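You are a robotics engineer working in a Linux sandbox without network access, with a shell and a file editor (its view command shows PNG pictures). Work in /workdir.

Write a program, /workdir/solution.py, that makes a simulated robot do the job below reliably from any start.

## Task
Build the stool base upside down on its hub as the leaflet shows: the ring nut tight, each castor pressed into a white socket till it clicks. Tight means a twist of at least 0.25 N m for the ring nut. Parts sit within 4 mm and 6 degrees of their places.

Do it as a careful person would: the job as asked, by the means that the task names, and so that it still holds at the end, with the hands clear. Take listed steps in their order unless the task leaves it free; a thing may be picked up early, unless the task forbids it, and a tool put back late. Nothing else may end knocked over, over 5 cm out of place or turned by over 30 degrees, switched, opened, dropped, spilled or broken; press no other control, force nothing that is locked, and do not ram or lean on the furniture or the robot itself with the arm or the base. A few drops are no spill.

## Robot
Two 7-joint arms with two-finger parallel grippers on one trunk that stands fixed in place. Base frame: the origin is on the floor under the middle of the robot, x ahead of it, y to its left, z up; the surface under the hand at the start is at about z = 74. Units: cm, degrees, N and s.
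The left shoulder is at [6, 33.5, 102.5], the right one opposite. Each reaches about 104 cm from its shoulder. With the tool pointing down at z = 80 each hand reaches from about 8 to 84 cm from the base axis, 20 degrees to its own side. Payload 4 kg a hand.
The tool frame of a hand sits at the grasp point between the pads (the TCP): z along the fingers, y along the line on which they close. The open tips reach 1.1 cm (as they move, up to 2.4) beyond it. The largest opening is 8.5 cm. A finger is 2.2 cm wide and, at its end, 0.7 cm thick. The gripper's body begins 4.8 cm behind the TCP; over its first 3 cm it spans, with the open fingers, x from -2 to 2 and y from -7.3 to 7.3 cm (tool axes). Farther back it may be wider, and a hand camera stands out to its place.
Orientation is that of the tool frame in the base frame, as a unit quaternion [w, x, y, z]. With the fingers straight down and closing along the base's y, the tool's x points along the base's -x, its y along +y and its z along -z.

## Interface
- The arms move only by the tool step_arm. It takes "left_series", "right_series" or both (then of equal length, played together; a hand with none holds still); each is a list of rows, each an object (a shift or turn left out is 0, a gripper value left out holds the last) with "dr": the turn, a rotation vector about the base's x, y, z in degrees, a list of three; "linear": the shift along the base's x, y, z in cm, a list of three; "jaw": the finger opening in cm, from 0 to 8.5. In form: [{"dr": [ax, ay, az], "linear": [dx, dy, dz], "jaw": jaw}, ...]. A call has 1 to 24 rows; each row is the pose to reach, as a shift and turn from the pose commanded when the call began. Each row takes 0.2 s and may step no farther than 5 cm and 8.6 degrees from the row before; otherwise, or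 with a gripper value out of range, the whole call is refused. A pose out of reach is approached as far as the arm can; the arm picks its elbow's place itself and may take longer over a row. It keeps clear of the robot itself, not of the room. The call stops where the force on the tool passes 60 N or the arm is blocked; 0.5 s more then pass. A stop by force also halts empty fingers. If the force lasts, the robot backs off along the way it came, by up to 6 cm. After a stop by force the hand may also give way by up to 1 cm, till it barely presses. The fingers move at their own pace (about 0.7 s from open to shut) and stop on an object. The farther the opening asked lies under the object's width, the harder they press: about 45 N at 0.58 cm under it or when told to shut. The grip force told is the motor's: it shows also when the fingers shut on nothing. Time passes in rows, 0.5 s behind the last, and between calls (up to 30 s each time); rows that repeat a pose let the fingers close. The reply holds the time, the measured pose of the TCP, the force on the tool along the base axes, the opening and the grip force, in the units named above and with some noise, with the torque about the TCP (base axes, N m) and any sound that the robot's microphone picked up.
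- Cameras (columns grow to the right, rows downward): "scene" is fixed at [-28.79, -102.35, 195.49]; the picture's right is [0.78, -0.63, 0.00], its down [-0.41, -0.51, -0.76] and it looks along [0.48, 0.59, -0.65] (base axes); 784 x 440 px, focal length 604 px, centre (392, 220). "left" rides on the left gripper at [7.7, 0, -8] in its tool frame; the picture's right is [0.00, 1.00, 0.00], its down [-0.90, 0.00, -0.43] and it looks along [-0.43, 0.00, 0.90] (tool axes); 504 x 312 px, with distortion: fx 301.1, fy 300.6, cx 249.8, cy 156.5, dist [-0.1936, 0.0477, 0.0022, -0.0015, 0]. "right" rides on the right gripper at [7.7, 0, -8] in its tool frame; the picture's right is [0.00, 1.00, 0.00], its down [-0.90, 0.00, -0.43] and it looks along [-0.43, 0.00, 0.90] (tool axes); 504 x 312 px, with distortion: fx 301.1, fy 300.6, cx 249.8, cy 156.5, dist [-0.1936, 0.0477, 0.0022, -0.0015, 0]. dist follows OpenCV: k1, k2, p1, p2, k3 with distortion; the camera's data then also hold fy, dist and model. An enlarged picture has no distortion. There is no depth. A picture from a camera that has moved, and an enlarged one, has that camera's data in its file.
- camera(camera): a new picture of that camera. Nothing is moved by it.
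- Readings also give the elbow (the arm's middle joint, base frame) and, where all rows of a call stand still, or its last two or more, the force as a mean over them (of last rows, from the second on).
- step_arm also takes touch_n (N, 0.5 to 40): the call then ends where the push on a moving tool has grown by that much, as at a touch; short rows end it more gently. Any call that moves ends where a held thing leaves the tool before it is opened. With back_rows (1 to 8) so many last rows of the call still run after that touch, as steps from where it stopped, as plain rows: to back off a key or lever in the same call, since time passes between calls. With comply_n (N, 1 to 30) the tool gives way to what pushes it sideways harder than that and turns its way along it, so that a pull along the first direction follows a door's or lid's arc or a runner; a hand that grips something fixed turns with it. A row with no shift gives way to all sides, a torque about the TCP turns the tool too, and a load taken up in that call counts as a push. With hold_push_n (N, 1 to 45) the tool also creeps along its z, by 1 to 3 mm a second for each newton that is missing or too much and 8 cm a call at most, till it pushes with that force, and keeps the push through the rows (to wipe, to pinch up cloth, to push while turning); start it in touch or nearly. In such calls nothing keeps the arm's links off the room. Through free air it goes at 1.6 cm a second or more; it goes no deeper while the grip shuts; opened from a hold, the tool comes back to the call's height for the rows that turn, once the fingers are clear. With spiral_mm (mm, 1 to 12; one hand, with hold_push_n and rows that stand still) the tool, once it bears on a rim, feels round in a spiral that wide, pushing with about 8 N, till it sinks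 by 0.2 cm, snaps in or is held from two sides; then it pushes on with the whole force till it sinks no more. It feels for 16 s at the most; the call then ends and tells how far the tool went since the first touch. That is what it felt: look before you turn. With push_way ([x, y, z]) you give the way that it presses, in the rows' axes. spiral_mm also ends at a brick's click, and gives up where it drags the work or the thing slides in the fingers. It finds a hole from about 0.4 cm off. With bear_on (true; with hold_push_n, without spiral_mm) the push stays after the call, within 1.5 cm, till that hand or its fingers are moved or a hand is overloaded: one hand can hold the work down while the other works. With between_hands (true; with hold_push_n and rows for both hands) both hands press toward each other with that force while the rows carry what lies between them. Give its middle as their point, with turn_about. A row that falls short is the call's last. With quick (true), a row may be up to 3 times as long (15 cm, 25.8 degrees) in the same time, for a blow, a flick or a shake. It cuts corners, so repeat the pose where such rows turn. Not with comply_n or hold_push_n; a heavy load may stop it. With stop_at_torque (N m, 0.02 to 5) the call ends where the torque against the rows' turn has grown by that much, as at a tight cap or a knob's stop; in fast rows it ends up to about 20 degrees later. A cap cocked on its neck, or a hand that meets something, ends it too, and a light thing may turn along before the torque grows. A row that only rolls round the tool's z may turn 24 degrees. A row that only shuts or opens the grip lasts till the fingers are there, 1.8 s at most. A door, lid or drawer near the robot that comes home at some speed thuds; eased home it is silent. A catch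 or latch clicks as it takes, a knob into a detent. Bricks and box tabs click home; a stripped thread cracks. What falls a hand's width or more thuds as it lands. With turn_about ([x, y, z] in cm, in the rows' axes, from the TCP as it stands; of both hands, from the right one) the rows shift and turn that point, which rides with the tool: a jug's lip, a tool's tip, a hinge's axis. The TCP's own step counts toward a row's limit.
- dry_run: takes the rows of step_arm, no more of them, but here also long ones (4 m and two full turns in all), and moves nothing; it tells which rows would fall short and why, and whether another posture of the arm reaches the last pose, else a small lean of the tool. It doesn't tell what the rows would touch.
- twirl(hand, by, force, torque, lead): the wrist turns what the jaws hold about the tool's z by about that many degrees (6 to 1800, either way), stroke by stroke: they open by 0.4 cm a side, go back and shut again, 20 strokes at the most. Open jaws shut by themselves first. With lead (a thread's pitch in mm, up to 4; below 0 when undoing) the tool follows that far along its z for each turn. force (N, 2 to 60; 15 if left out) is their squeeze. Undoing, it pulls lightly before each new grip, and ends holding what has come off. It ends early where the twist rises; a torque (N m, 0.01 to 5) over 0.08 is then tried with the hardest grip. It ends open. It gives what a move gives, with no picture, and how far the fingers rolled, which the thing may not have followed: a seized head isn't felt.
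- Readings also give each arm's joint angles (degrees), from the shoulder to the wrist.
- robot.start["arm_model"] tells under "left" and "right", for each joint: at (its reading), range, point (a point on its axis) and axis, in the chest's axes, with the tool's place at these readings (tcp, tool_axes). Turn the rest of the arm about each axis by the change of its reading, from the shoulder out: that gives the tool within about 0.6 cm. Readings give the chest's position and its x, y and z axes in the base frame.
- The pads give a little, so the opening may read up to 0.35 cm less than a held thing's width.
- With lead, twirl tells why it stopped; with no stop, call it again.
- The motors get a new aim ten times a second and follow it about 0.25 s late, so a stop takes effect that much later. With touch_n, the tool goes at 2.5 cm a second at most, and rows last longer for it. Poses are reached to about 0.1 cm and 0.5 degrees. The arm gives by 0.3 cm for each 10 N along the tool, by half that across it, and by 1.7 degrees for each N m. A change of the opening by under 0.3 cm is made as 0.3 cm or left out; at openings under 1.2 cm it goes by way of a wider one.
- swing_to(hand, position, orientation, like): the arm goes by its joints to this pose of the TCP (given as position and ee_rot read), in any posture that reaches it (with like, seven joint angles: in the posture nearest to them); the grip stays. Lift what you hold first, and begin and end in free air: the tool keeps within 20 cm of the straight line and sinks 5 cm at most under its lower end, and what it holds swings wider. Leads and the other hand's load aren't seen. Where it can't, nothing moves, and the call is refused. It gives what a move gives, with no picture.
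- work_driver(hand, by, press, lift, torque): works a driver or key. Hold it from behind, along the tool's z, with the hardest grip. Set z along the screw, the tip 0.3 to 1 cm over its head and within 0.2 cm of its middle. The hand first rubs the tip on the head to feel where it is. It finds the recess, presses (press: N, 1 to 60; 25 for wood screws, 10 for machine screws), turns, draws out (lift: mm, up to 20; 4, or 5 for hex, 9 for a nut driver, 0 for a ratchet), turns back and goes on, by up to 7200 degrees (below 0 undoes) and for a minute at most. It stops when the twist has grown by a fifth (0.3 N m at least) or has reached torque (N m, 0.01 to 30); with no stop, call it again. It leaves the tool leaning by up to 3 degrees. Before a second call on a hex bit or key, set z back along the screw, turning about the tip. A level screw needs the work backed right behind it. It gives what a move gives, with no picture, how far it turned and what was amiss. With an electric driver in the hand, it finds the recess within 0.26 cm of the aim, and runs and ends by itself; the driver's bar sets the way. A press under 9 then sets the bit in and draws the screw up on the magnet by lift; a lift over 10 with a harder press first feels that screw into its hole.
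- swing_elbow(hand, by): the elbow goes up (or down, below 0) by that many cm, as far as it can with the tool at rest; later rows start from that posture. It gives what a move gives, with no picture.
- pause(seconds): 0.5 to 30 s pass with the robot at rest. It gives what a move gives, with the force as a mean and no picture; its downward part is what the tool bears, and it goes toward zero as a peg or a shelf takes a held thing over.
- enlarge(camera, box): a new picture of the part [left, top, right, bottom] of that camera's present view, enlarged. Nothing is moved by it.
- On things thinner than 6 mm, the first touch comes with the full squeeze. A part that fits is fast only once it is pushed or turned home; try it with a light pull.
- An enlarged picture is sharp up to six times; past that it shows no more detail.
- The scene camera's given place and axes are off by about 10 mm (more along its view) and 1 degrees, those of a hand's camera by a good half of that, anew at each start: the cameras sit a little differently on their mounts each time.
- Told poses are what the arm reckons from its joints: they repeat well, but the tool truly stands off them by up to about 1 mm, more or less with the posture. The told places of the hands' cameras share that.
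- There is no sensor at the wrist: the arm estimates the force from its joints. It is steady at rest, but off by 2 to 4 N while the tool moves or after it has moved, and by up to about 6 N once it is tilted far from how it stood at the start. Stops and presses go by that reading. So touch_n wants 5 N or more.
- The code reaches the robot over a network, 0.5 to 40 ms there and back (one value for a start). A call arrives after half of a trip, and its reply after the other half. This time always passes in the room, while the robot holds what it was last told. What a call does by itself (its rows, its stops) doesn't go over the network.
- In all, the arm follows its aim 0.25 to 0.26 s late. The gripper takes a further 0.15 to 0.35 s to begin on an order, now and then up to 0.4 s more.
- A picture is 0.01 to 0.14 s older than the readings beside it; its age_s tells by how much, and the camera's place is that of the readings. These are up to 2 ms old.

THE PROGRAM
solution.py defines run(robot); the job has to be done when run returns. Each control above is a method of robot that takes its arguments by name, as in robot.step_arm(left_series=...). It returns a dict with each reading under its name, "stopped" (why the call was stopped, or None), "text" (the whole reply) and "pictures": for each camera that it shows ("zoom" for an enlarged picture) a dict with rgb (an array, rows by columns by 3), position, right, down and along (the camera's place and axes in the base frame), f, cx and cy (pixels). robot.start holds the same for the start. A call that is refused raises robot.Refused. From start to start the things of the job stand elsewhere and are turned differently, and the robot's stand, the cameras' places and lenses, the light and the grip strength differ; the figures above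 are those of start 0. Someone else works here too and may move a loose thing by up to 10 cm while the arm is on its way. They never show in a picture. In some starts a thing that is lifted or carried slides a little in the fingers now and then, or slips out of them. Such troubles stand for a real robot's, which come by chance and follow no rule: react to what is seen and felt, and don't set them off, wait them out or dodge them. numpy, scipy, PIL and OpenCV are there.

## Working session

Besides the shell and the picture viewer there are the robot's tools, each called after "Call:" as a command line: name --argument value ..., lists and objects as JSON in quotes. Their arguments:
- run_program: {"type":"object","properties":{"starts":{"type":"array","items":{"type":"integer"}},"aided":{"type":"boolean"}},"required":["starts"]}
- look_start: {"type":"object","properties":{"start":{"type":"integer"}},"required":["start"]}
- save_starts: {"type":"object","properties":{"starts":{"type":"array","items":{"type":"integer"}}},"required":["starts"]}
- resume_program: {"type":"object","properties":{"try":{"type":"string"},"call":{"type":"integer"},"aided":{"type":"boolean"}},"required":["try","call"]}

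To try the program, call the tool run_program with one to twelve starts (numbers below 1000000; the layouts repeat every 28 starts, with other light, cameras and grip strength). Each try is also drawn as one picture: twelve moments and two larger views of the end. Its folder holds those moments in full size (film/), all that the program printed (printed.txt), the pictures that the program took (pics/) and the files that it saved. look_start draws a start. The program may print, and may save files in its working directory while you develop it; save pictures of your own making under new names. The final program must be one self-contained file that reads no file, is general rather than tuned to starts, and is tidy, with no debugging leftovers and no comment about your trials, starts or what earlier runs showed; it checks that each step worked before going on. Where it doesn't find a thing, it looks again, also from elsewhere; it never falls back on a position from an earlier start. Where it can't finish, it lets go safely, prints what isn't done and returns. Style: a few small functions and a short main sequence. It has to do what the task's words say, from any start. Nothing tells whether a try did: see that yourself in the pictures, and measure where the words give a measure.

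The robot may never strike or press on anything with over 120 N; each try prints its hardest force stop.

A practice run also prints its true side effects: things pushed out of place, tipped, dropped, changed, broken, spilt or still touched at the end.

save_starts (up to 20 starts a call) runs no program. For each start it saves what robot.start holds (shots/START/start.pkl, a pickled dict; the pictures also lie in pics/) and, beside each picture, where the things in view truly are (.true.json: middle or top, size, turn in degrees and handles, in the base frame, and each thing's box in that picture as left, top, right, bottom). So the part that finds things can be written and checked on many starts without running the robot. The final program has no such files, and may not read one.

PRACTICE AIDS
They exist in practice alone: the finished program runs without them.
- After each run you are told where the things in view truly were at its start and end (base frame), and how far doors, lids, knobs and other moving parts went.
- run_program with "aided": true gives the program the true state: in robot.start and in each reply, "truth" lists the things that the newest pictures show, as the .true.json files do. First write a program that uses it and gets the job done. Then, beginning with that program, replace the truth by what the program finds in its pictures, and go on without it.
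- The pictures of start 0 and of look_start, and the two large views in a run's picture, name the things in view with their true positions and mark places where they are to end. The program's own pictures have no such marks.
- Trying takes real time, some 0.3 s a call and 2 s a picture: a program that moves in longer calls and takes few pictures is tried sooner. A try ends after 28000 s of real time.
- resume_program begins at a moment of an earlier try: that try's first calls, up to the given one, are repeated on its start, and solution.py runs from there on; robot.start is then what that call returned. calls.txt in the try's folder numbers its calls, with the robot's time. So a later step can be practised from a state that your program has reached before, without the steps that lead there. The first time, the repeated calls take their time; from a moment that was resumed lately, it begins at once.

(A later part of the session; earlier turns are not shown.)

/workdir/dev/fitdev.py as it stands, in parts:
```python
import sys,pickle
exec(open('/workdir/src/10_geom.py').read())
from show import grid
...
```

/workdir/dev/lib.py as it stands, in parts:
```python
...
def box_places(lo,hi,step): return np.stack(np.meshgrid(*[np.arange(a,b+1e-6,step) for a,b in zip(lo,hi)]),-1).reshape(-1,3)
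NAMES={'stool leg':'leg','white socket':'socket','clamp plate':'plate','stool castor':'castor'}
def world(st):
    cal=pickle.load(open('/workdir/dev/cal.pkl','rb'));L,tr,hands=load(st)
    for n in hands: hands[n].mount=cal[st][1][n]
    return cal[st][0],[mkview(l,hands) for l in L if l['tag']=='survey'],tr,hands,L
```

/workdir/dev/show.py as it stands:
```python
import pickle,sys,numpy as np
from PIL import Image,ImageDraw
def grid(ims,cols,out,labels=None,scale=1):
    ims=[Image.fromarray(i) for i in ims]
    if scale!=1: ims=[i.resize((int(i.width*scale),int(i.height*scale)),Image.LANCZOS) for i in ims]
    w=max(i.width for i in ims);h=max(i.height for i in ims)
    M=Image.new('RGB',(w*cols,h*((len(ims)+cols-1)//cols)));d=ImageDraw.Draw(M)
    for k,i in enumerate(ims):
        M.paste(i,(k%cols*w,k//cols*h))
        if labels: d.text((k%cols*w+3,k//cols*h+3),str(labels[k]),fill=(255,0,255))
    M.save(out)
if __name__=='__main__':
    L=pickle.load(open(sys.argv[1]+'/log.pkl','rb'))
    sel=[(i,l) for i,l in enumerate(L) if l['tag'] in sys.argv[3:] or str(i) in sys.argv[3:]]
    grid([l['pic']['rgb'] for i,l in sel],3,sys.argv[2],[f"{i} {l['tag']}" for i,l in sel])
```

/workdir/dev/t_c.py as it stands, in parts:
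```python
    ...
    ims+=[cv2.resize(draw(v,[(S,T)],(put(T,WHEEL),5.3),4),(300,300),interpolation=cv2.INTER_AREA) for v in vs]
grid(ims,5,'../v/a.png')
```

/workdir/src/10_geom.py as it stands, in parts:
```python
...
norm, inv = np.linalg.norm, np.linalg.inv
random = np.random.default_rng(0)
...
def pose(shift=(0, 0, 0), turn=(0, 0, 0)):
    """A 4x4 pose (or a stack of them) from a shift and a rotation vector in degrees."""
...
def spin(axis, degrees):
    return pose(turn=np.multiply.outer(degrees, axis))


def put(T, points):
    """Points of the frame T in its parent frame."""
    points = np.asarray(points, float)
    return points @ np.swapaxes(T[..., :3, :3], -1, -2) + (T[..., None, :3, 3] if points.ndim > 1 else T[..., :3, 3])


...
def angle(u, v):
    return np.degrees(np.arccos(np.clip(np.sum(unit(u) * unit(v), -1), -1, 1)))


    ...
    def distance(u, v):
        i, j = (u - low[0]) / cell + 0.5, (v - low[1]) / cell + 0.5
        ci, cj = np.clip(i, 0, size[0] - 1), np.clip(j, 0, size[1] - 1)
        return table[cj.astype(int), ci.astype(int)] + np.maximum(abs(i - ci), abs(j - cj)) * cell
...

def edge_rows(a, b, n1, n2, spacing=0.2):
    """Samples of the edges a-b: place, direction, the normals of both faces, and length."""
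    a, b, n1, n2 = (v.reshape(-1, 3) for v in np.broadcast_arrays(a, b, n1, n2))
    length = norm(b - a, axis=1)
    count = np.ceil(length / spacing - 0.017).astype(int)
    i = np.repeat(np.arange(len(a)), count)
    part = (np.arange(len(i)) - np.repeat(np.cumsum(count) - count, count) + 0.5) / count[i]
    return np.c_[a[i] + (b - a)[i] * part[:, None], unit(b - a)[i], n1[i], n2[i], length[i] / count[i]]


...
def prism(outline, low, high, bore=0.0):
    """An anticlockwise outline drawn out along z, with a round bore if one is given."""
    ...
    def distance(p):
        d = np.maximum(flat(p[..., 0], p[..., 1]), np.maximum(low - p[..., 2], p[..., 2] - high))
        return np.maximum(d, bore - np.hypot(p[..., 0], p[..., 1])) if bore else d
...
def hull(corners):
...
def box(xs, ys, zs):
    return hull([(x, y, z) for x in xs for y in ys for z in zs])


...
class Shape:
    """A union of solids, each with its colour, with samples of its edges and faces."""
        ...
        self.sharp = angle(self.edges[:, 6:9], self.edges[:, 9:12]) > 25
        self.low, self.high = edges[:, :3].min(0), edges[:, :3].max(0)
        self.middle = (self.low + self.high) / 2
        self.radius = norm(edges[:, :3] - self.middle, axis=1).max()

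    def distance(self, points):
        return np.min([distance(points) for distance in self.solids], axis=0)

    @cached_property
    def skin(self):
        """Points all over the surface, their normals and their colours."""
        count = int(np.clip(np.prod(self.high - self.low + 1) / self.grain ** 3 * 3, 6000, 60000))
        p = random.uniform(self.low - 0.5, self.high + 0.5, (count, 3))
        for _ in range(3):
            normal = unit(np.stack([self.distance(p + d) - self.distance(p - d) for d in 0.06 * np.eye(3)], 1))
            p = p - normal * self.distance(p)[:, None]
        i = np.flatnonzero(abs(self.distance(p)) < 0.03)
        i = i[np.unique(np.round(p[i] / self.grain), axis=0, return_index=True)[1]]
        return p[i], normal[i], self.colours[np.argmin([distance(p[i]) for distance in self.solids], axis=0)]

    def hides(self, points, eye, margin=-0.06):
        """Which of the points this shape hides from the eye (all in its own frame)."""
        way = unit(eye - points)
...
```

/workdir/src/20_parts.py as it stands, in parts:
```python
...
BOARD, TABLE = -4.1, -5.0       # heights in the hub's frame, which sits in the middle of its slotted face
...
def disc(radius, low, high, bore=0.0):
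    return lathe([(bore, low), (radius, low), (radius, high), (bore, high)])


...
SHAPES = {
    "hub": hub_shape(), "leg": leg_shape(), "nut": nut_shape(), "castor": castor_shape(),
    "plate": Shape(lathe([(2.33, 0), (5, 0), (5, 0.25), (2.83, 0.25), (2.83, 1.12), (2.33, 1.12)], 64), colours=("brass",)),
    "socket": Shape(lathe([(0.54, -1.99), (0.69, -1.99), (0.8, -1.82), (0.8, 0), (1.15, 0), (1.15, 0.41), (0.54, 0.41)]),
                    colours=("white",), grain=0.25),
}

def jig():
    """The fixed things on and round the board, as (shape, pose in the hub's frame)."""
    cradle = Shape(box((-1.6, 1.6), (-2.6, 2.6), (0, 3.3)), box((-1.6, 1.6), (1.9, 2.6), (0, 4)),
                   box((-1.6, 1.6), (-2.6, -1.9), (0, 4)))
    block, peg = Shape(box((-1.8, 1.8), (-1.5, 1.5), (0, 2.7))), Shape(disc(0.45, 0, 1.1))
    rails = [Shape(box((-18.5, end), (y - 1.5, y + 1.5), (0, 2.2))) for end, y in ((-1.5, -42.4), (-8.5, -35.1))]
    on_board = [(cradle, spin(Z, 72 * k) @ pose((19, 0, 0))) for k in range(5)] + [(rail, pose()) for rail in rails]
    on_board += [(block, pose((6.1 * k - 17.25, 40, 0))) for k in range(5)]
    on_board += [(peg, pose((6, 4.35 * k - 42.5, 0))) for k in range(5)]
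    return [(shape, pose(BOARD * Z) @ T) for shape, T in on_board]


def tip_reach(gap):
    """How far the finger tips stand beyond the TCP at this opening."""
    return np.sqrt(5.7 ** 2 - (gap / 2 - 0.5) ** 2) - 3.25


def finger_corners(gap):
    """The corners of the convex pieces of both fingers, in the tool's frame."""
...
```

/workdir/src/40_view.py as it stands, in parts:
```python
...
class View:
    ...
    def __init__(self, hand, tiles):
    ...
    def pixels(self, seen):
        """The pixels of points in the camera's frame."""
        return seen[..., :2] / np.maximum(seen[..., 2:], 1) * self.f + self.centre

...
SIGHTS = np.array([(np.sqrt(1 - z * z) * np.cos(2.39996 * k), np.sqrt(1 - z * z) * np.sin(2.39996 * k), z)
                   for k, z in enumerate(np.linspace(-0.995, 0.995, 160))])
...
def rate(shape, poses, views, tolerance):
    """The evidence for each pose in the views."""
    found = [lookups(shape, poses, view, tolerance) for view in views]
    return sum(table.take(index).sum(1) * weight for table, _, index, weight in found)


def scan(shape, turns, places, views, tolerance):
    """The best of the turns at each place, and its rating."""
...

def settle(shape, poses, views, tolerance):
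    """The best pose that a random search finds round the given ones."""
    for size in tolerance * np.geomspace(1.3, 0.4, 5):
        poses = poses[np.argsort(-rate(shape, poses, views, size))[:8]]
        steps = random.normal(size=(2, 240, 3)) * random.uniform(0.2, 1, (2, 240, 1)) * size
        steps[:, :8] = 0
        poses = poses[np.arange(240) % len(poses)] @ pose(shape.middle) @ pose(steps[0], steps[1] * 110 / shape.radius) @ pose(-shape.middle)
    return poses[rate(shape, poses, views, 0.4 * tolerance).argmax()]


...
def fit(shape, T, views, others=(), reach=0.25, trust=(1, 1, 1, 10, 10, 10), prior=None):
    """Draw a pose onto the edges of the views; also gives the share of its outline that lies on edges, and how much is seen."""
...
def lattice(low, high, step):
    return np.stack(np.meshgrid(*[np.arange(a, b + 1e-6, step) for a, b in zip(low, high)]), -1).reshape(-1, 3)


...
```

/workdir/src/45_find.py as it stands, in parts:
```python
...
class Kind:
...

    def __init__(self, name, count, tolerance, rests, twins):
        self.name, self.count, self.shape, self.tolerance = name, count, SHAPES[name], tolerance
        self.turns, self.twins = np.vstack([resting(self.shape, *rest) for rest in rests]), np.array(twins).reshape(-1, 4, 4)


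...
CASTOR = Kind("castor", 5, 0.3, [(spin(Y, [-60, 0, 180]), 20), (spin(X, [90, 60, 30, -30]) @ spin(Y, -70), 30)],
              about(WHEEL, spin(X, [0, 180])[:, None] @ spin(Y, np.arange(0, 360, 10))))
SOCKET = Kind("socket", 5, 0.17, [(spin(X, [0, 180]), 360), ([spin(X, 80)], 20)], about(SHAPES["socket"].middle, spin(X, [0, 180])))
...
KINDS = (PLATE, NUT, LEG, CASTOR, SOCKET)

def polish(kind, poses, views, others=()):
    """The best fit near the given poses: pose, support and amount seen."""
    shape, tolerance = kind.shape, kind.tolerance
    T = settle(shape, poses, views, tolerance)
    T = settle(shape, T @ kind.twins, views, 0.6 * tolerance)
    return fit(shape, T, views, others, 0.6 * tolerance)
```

View /workdir/v/a.png

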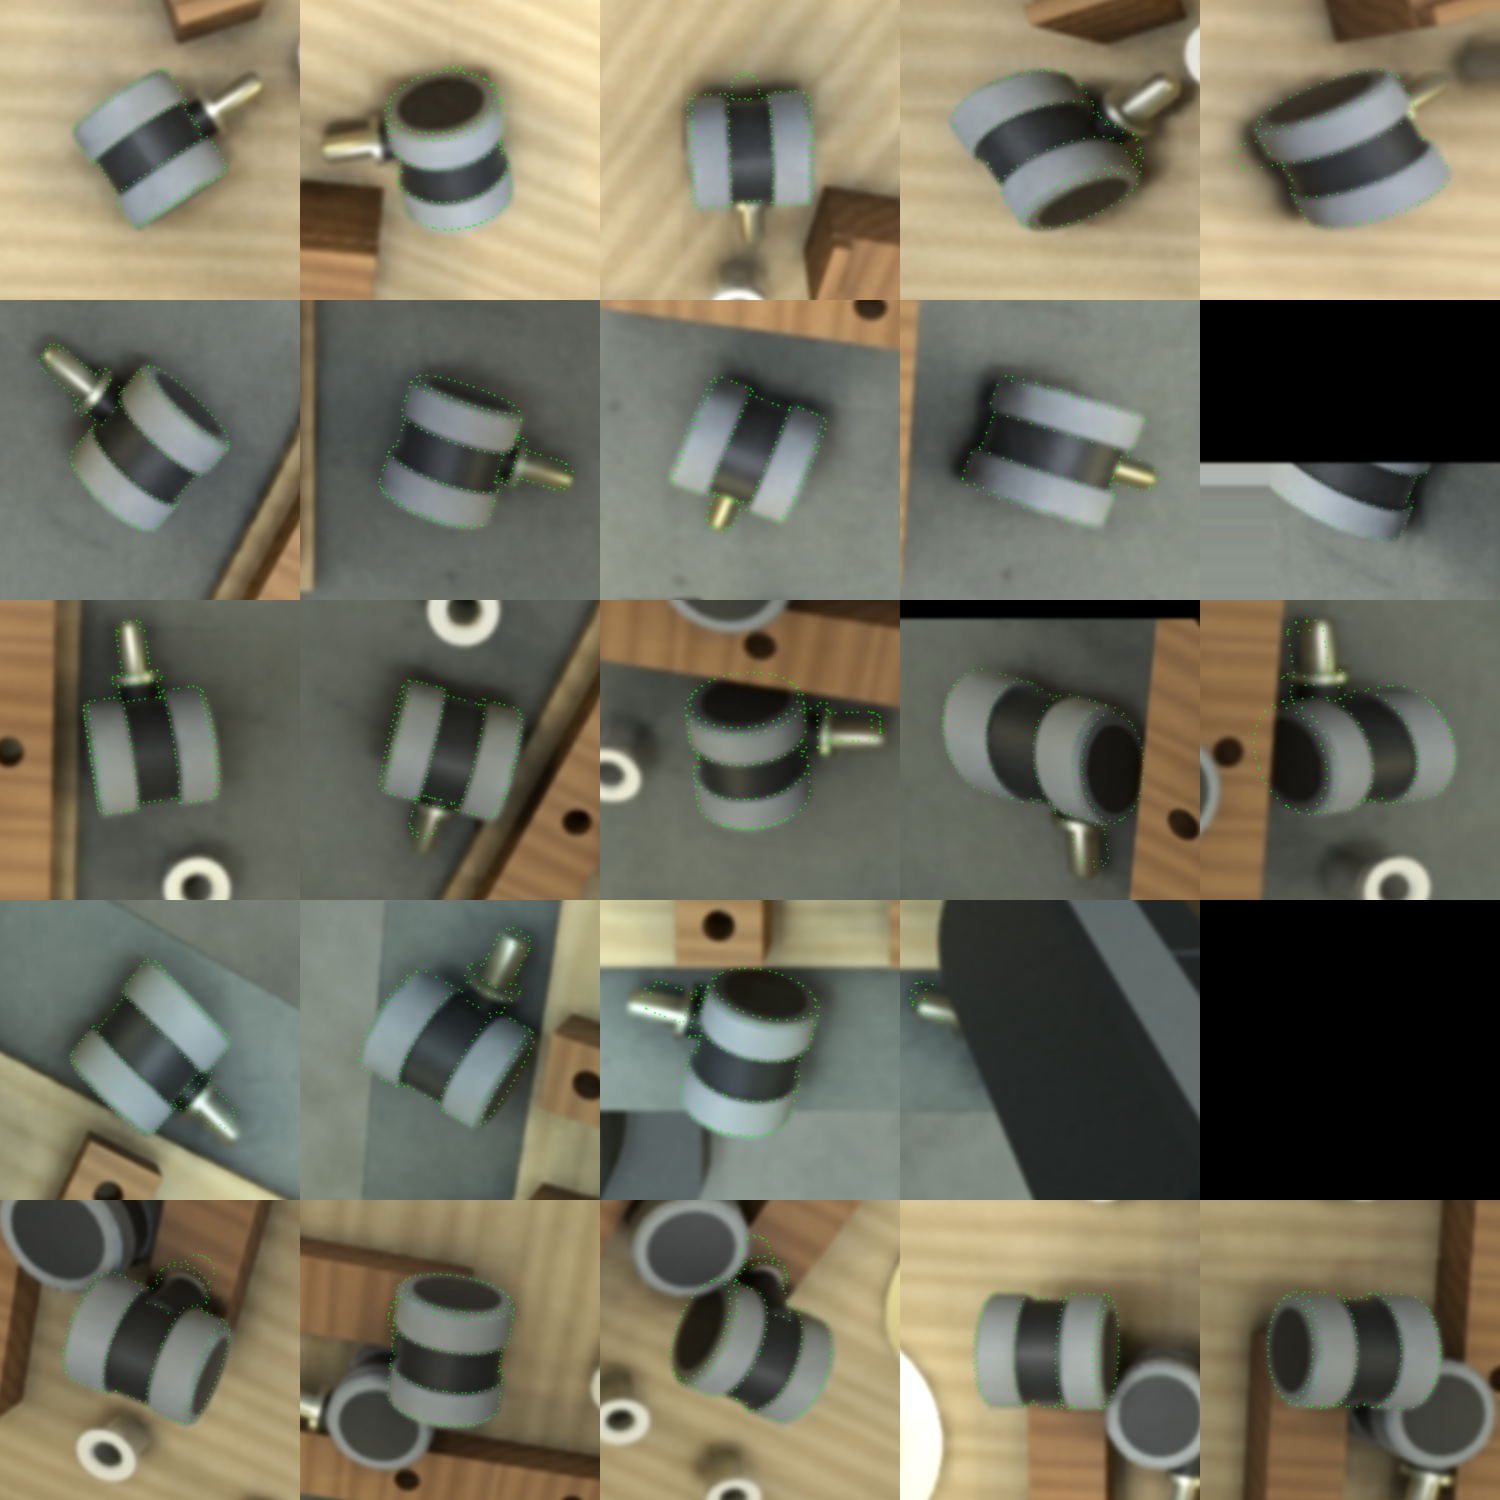

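```bash
cd /workdir; python3 - <<'E'
s=open('src/20_parts.py').read()
a=s.index("def jig():");b=s.index("def tip_reach")
s=s[:a]+'''def jig():
    """The table and the fixed things on it, as (shape, pose in the hub's frame)."""
    cradle = Shape(box((-1.6, 1.6), (-2.6, 2.6), (0, 3.3)), box((-1.6, 1.6), (1.9, 2.6), (0, 4)),
                   box((-1.6, 1.6), (-2.6, -1.9), (0, 4)))
    block, peg = Shape(box((-1.8, 1.8), (-1.5, 1.5), (0, 2.7))), Shape(disc(0.45, 0, 1.1))
    bush = Shape(prism([(-1.3, -1.5), (1.3, -1.5), (1.3, 1.5), (-1.3, 1.5)], 0, 2.2, 0.7))
    bar = Shape(box((1.2, 6), (-1.5, 1.5), (0, 2.2)))
    holes = [(-17.2, -42.4), (-10, -42.4), (-2.8, -42.4), (-17.2, -35.1), (-10, -35.1)]
    on_board = [(cradle, spin(Z, 72 * k) @ pose((19, 0, 0))) for k in range(5)]
    on_board += [(bush, pose((*hole, 0))) for hole in holes] + [(bar, pose((*holes[k], 0))) for k in (0, 1, 3)]
    on_board += [(block, pose((6.1 * k - 17.25, 40, 0))) for k in range(5)]
    on_board += [(peg, pose((6, 4.35 * k - 42.5, 0))) for k in range(5)]
    ground = Shape(box((-19.5, 22.2), (-44.7, 45), (TABLE - 1, BOARD)), box((-25, 45), (-100, 80), (TABLE - 4, TABLE)))
    leaflet = Shape(hull([(x, y, z) for y in (-9, 35) for x, z in ((23.2, TABLE), (36, TABLE), (31, 22), (36, 22))]))
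    return [(ground, pose()), (leaflet, pose())] + [(shape, pose(BOARD * Z) @ T) for shape, T in on_board]


'''+s[b:]
open('src/20_parts.py','w').write(s)
s=open('src/40_view.py').read()
s=s.replace('''def settle(shape, poses, views, tolerance):
    """The best pose that a random search finds round the given ones."""
    for size in tolerance * np.geomspace(1.3, 0.4, 5):
        poses = poses[np.argsort(-rate(shape, poses, views, size))[:8]]
''','''def settle(shape, poses, views, tolerance, plausible=lambda poses: 1):
    """The best pose that a random search finds round the given ones."""
    for size in tolerance * np.geomspace(1.3, 0.4, 5):
        poses = poses[np.argsort(-rate(shape, poses, views, size) * plausible(poses))[:8]]
''').replace("return poses[rate(shape, poses, views, 0.4 * tolerance).argmax()]","return poses[np.argmax(rate(shape, poses, views, 0.4 * tolerance) * plausible(poses))]")
open('src/40_view.py','w').write(s)
s=open('src/45_find.py').read()
a=s.index("def polish")
s=s[:a]+'''def clearance(points, things, limit=3.0):
    """The distance, up to a limit, from each point to the nearest of the things (shape, pose)."""
    flat = points.reshape(-1, 3)
    gaps, low, high = np.full(len(flat), limit), flat.min(0), flat.max(0)
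    for shape, T in things:
        middle = put(T, shape.middle)
        if norm(middle - np.clip(middle, low, high)) < shape.radius + limit:
            local = put(inv(T), flat)
            near = np.flatnonzero(((local > shape.low - limit) & (local < shape.high + limit)).all(1))
            gaps[near] = np.minimum(gaps[near], shape.distance(local[near]))
    return gaps.reshape(points.shape[:-1])


def polish(kind, poses, views, things):
    """The best fit near the given poses that doesn't reach into other things: pose, support and amount seen."""
    shape, tolerance = kind.shape, kind.tolerance

    def plausible(poses):
        return np.clip(1.25 + 1.5 * clearance(put(poses, shape.corners), things, 0).min(1), 0.01, 1)
    T = settle(shape, poses, views, tolerance)
    T = settle(shape, T @ kind.twins, views, 0.6 * tolerance, plausible)
    T, support, seen = fit(shape, T, views, things, 0.6 * tolerance)
    return T, support * plausible(T[None])[0], seen


def candidates(kind, views, low, high, count):
    """Groups of poses at the likeliest places in a region, the best first."""
    places = lattice((*low[:2], low[2]), (*high[:2], low[2] + kind.rise), 1.5 * kind.tolerance)
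    poses, evidence = scan(kind.shape, kind.turns, places, views, kind.tolerance)
    for _ in range(count):
        near = norm(places[:, :2] - places[evidence.argmax(), :2], axis=1) < 2
        yield poses[near][np.argsort(-evidence[near])[:12]], evidence.max()
        evidence[near] = -np.inf
'''
s=s.replace("def __init__(self, name, count, tolerance, rests, twins):","def __init__(self, name, count, tolerance, rests, twins, rise=1.6):").replace("self.name, self.count, self.shape, self.tolerance = name, count, SHAPES[name], tolerance","self.name, self.count, self.shape, self.tolerance, self.rise = name, count, SHAPES[name], tolerance, rise").replace("np.arange(0, 360, 10))))","np.arange(0, 360, 10))), 2.8)")
open('src/45_find.py','w').write(s)
s=open('src/10_geom.py').read()
s=s.replace('''    @cached_property
    def skin(self):''','''    @cached_property
    def corners(self):
        """The outermost points in many directions."""
        return self.edges[np.unique((self.edges[:, :3] @ SIGHTS[::3].T).argmax(0)), :3]

    @cached_property
    def skin(self):''')
s=s.replace("def edge_rows(a, b, n1, n2, spacing=0.2):","def edge_rows(a, b, n1, n2, spacing=0.2):")
open('src/10_geom.py','w').write(s)
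E
cat > dev/t_all.py <<'E'
from lib import *
import lib
J=jig();out={}
for st in map(int,sys.argv[1:]):
    hub,views,tr,hands,L=world(st);things=[(s,hub@T) for s,T in J]+[(SHAPES['hub'],hub)];out[st]=[]
    for k in KINDS:
        t0=time.time();lo,hi=hub[:3,3]+(-25,-62,TABLE),hub[:3,3]+(22,52,TABLE);txt='';C=list(candidates(k,views,lo,hi,k.count+4));t1=time.time()
        for P,ev in C:
            vs=[v for v in views if (abs(v.pixels(put(inv(v.camera)@P[0],k.shape.middle))/v.size-.5)<.5).all()]
            T,sup,n=polish(k,P,vs,things);m=put(T,k.shape.middle)
            d=sorted((norm(m-t['centre']),t['tilt']) for t in tr if NAMES[t['name']]==k.name) or [(0,0)];ok=d[0][0]<.5 and abs(d[0][1]-angle(T[:3,2],Z))<12
            txt+=' %s%.0f/%.2f/%d'%('' if ok else '*' if d[0][0]>2 else '?',ev,sup,n)
            if sup>.55: things.append((k.shape,T));out[st].append((k.name,T,sup))
        print(st,k.name,txt,'%.0f+%.0fs'%(t1-t0,time.time()-t1),flush=True)
E
cd dev; python3 t_all.py 0 4 > /tmp/a.txt & cd /workdir/dev; python3 t_all.py 15 5; wait; cat /tmp/a.txt
```

```text
15 plate  185/0.88/2012 *71/0.27/1245 *61/0.32/615 *46/0.28/844 40/0.89/1479 10+2s
15 nut  86/0.64/826 85/0.93/823 ?39/0.50/337 ?38/0.01/255 ?37/0.49/328 4+1s
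15 leg  123/0.82/1893 112/0.83/1774 106/0.77/1759 *94/0.30/1290 *89/0.35/1311 ?87/0.40/1022 ?84/0.40/1357 *84/0.29/1203 *82/0.33/1704 6+3s
15 castor  55/0.57/1136 *54/0.50/751 54/0.69/1040 *52/0.00/756 48/0.67/958 *48/0.49/781 47/0.67/720 *45/0.00/582 *44/0.36/448 9+2s
15 socket  ?33/0.40/512 ?31/0.46/523 ?28/0.51/415 ?25/0.38/518 ?21/0.33/369 *15/0.32/139 *14/0.62/109 *13/0.37/93 *13/0.45/132 9+2s
5 plate  116/0.88/1170 *77/0.36/1351 *29/0.33/516 *27/0.23/909 *25/0.28/270 6+1s
5 nut  79/0.95/829 ?49/0.56/249 ?26/0.28/372 ?25/0.37/443 ?24/0.51/175 3+1s
5 leg  90/0.81/1197 ?80/0.38/1211 73/0.81/913 ?72/0.46/1185 *68/0.33/877 *66/0.41/750 *65/0.38/856 63/0.75/1057 *62/0.39/1153 4+2s
5 castor  *48/0.00/515 *45/0.00/472 *43/0.41/475 43/0.69/704 *40/0.00/476 *34/0.37/665 *31/0.45/466 *29/0.38/459 *29/0.42/573 6+2s
5 socket  ?20/0.37/318 ?19/0.44/268 ?15/0.51/228 ?15/0.39/218 *11/0.44/164 *11/0.38/375 ?10/0.59/231 *10/0.51/86 *10/0.45/169 6+1s
0 plate  139/0.77/1939 *106/0.37/1980 *60/0.39/619 *36/0.36/1968 *33/0.24/1534 10+2s
0 nut  113/0.94/1234 63/0.60/803 41/0.32/779 39/0.35/800 ?38/0.32/904 4+1s
0 leg  109/0.83/1928 109/0.80/1490 105/0.89/1822 *101/0.31/1256 100/0.83/1534 ?98/0.39/1019 *95/0.41/863 *94/0.37/1106 *94/0.30/1321 6+3s
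0 castor  *61/0.00/868 59/0.71/1050 *56/0.00/758 *55/0.36/783 55/0.69/935 *53/0.00/863 52/0.63/569 *50/0.00/769 *48/0.01/746 9+2s
0 socket  ?33/0.43/509 ?28/0.41/488 ?27/0.49/418 ?26/0.54/365 ?23/0.54/408 *19/0.56/171 *16/0.46/103 *16/0.44/156 *15/0.47/263 10+2s
4 plate  132/0.88/1311 *75/0.36/1337 *30/0.58/259 *27/0.26/959 *26/0.23/879 7+1s
4 nut  79/0.97/831 57/0.61/401 ?27/0.37/538 ?26/0.33/526 ?26/0.48/482 3+1s
4 leg  82/0.82/1284 ?77/0.32/947 75/0.87/945 75/0.87/1172 73/0.88/1142 *66/0.39/548 ?64/0.45/897 *63/0.38/1090 *60/0.30/778 4+2s
4 castor  *48/0.00/440 *46/0.48/462 *41/0.00/425 41/0.73/656 *41/0.00/520 *39/0.00/375 *37/0.42/552 *32/0.41/451 *31/0.46/587 6+2s
4 socket  ?22/0.46/352 ?20/0.46/314 ?20/0.51/330 ?19/0.50/300 ?18/0.51/272 *12/0.44/104 *12/0.53/182 *10/0.42/117 *9/0.00/76 6+1s
```

```bash
cd /workdir/dev; cat > t_col.py <<'E'
from lib import *
import matplotlib; matplotlib.use('Agg'); import matplotlib.pyplot as plt
J=jig();D={}
def samp(v,P):
    q=v.pixels(put(inv(v.camera),P));k=((q>4)&(q<v.size-5)).all(1);u,w=q[k].round().astype(int).T;k=v.clear[w,u]>0;return v.image[w[k],u[k]]**2/255
for st in [0,1,2,3,4,5,6,7,8,9,10,11,12,15]:
    hub,views,tr,hands,L=world(st)
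    for v in views:
        b=samp(v,put(hub,lattice((-18,-43,BOARD),(21,43,BOARD),1)))
        if len(b)<200: continue
        ref=np.median(b,0);add=lambda n,c:D.setdefault(n,[]).append(np.log(np.maximum(c,3)/ref))
        add('board',b[::40]);add('table',samp(v,put(hub,np.r_[lattice((-24,-58,TABLE),(22,-48,TABLE),5),lattice((-24,48,TABLE),(22,60,TABLE),5)])))
        add('cradle',samp(v,put(hub@spin(Z,np.arange(5)*72),[(19,0,BOARD+3.3)])[:,0]));D.setdefault('ref',[]).append(ref[None])
        for t in tr:
            c=np.array(t['centre']);a=np.arange(6)
            if t['name']=='white socket' and t['tilt']<5: add('socket',samp(v,c+np.c_[.85*np.cos(a),.85*np.sin(a),a*0+1.2]))
            if t['name']=='clamp plate': add('plate',samp(v,c+np.c_[4*np.cos(a),4*np.sin(a),a*0-.25]))
            if t['name']=='stool leg': add('leg',samp(v,c+np.outer(a-3,[np.cos(np.radians(t['yaw'])),np.sin(np.radians(t['yaw'])),0])))
            if t['name']=='stool castor': add('castor',samp(v,c+random.uniform(-.8,.8,(6,3))))
fig,ax=plt.subplots(1,3,figsize=(18,7))
for n in ['board','table','cradle','leg','castor','socket','plate']:
    c=np.vstack(D[n]);l=c.mean(1);rb=c[:,0]-c[:,2];g=c[:,1]-(c[:,0]+c[:,2])/2
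    ax[0].plot(rb,l,'.',ms=2,label=n);ax[1].plot(rb,g,'.',ms=2);print(n,np.percentile(l,[3,50,97]),np.percentile(rb,[3,50,97]),np.percentile(g,[3,50,97]))
r=np.vstack(D['ref']);ax[2].plot(np.log(r[:,0]/r[:,2]),r.mean(1),'.');ax[0].legend(markerscale=8);plt.tight_layout();plt.savefig('../v/a.png',dpi=80)
E
python3 t_col.py
```

```text
Traceback (most recent call last):
  File "/workdir/dev/t_col.py", line 2, in <module>
    import matplotlib; matplotlib.use('Agg'); import matplotlib.pyplot as plt
    ^^^^^^^^^^^^^^^^^
ModuleNotFoundError: No module named 'matplotlib'
```

View /workdir/v/a.png

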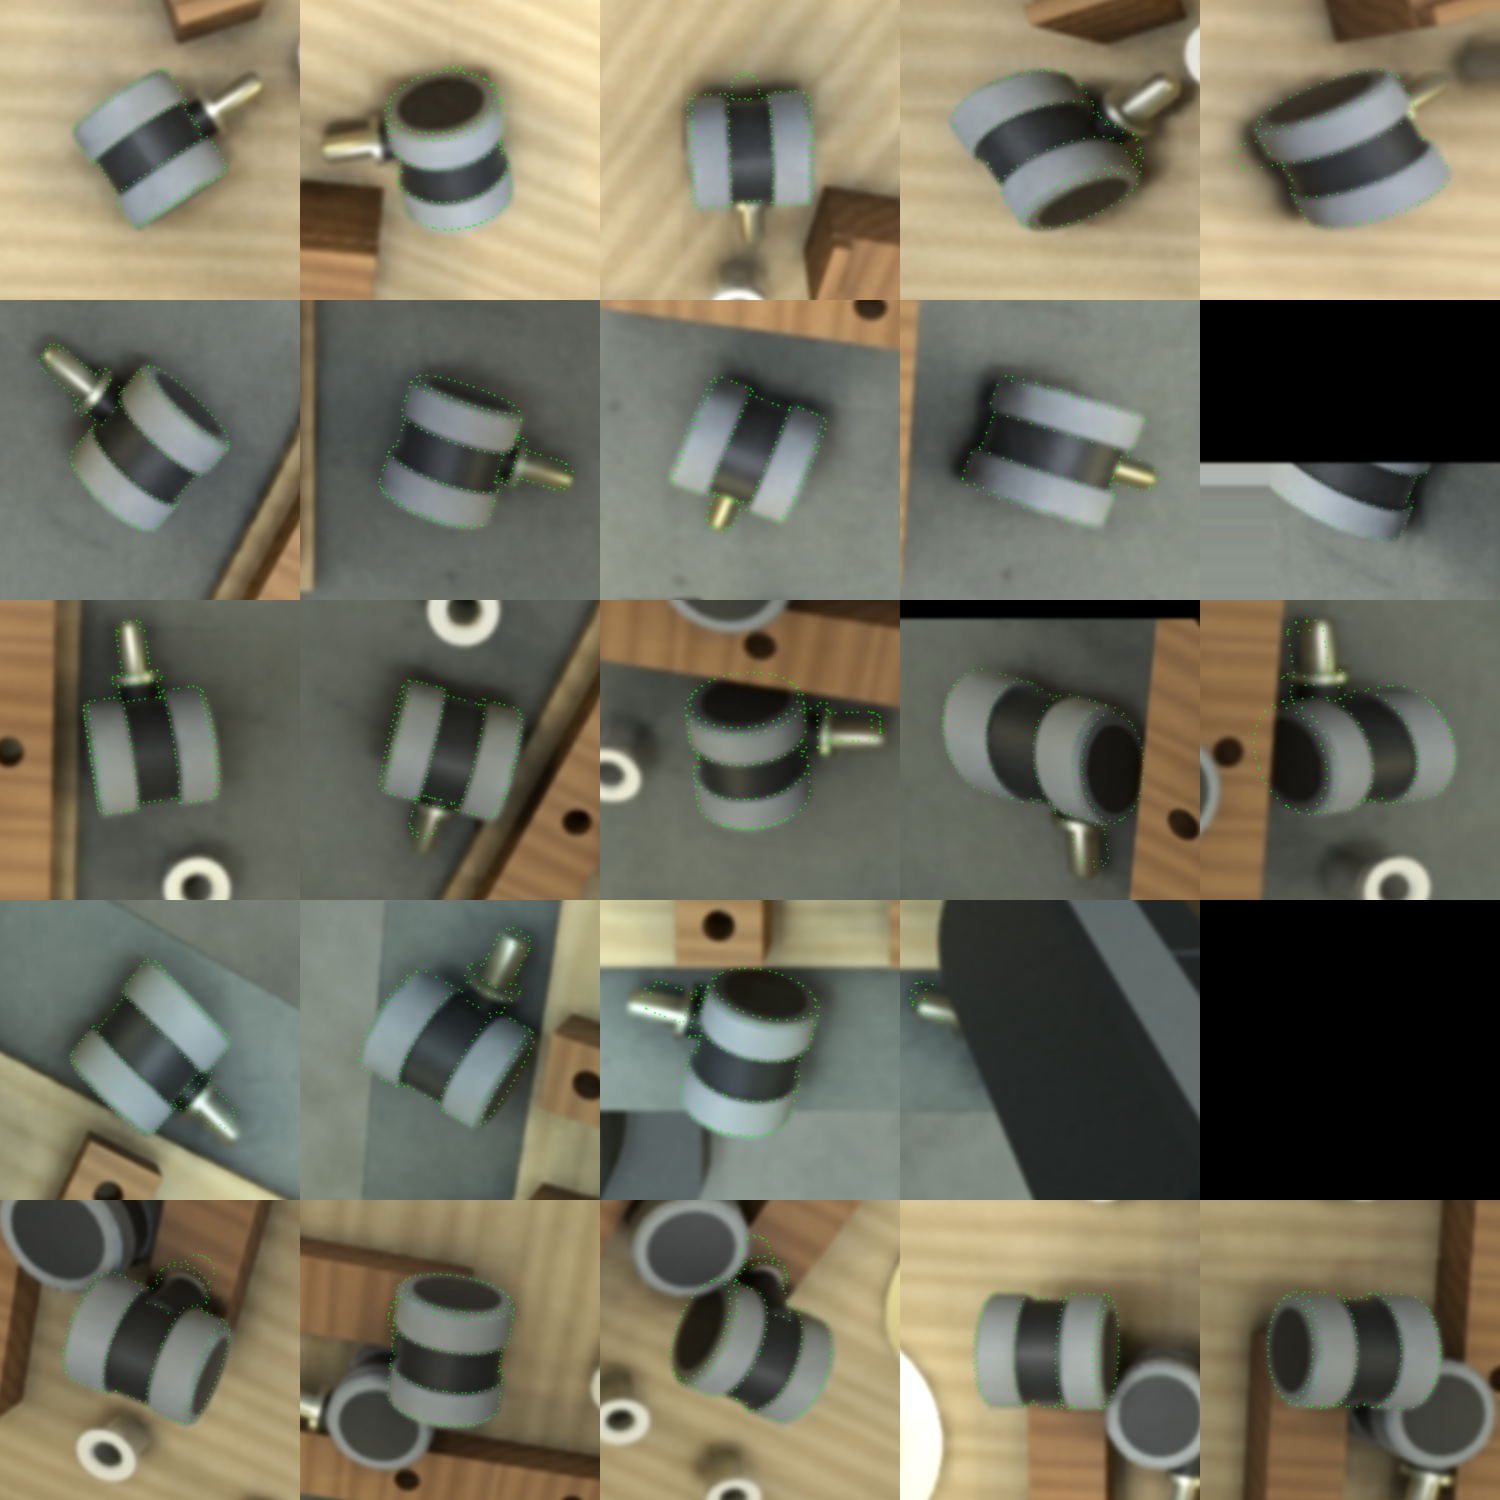

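```bash
cd /workdir/dev; sed -i '/matplotlib/d; /^fig,ax/d; s/    ax\[0\].plot.*;print(n/    print(n/; s/^r=np.vstack.*/r=np.vstack(D["ref"]);print(np.percentile(r,[0,10,50,90,100],axis=0),np.percentile(np.log(r[:,0]\/r[:,2]),[0,10,50,90,100]))/; s/\[3,50,97\]/[1,10,50,90,99]/g' t_col.py; python3 t_col.py
```

```text
board [-1.57 -0.79  0.    0.21  0.41] [-0.46 -0.26 -0.02  0.16  0.65] [-0.09 -0.05 -0.    0.01  0.07]
table [-1.37 -0.57 -0.35 -0.13  0.08] [-0.46 -0.43 -0.37 -0.31 -0.24] [-0.06 -0.04 -0.02 -0.01  0.  ]
cradle [-0.45 -0.36 -0.25 -0.05  0.06] [0.18 0.21 0.26 0.32 0.35] [-0.06 -0.04 -0.02 -0.01  0.01]
leg [-1.6  -1.06 -0.7  -0.47 -0.32] [-0.48 -0.46 -0.42 -0.36  0.02] [-0.09 -0.08 -0.07 -0.05  0.01]
castor [-1.98 -1.52 -0.83 -0.02  0.15] [-0.5  -0.46 -0.38 -0.22 -0.01] [-0.09 -0.07 -0.05 -0.01  0.05]
socket [0.03 0.19 0.32 0.42 0.52] [-0.43 -0.39 -0.32 -0.27 -0.23] [-0.1  -0.08 -0.05 -0.04 -0.03]
plate [-0.49  0.    0.28  0.45  0.62] [-0.48 -0.4  -0.08  0.17  0.3 ] [-0.1  -0.08  0.05  0.11  0.15]
[[134.68 116.1   84.02]
 [153.97 138.54 101.18]
 [180.46 162.68 123.11]
 [226.47 197.67 149.67]
 [253.62 227.1  172.2 ]] [0.23 0.32 0.38 0.48 0.54]
```

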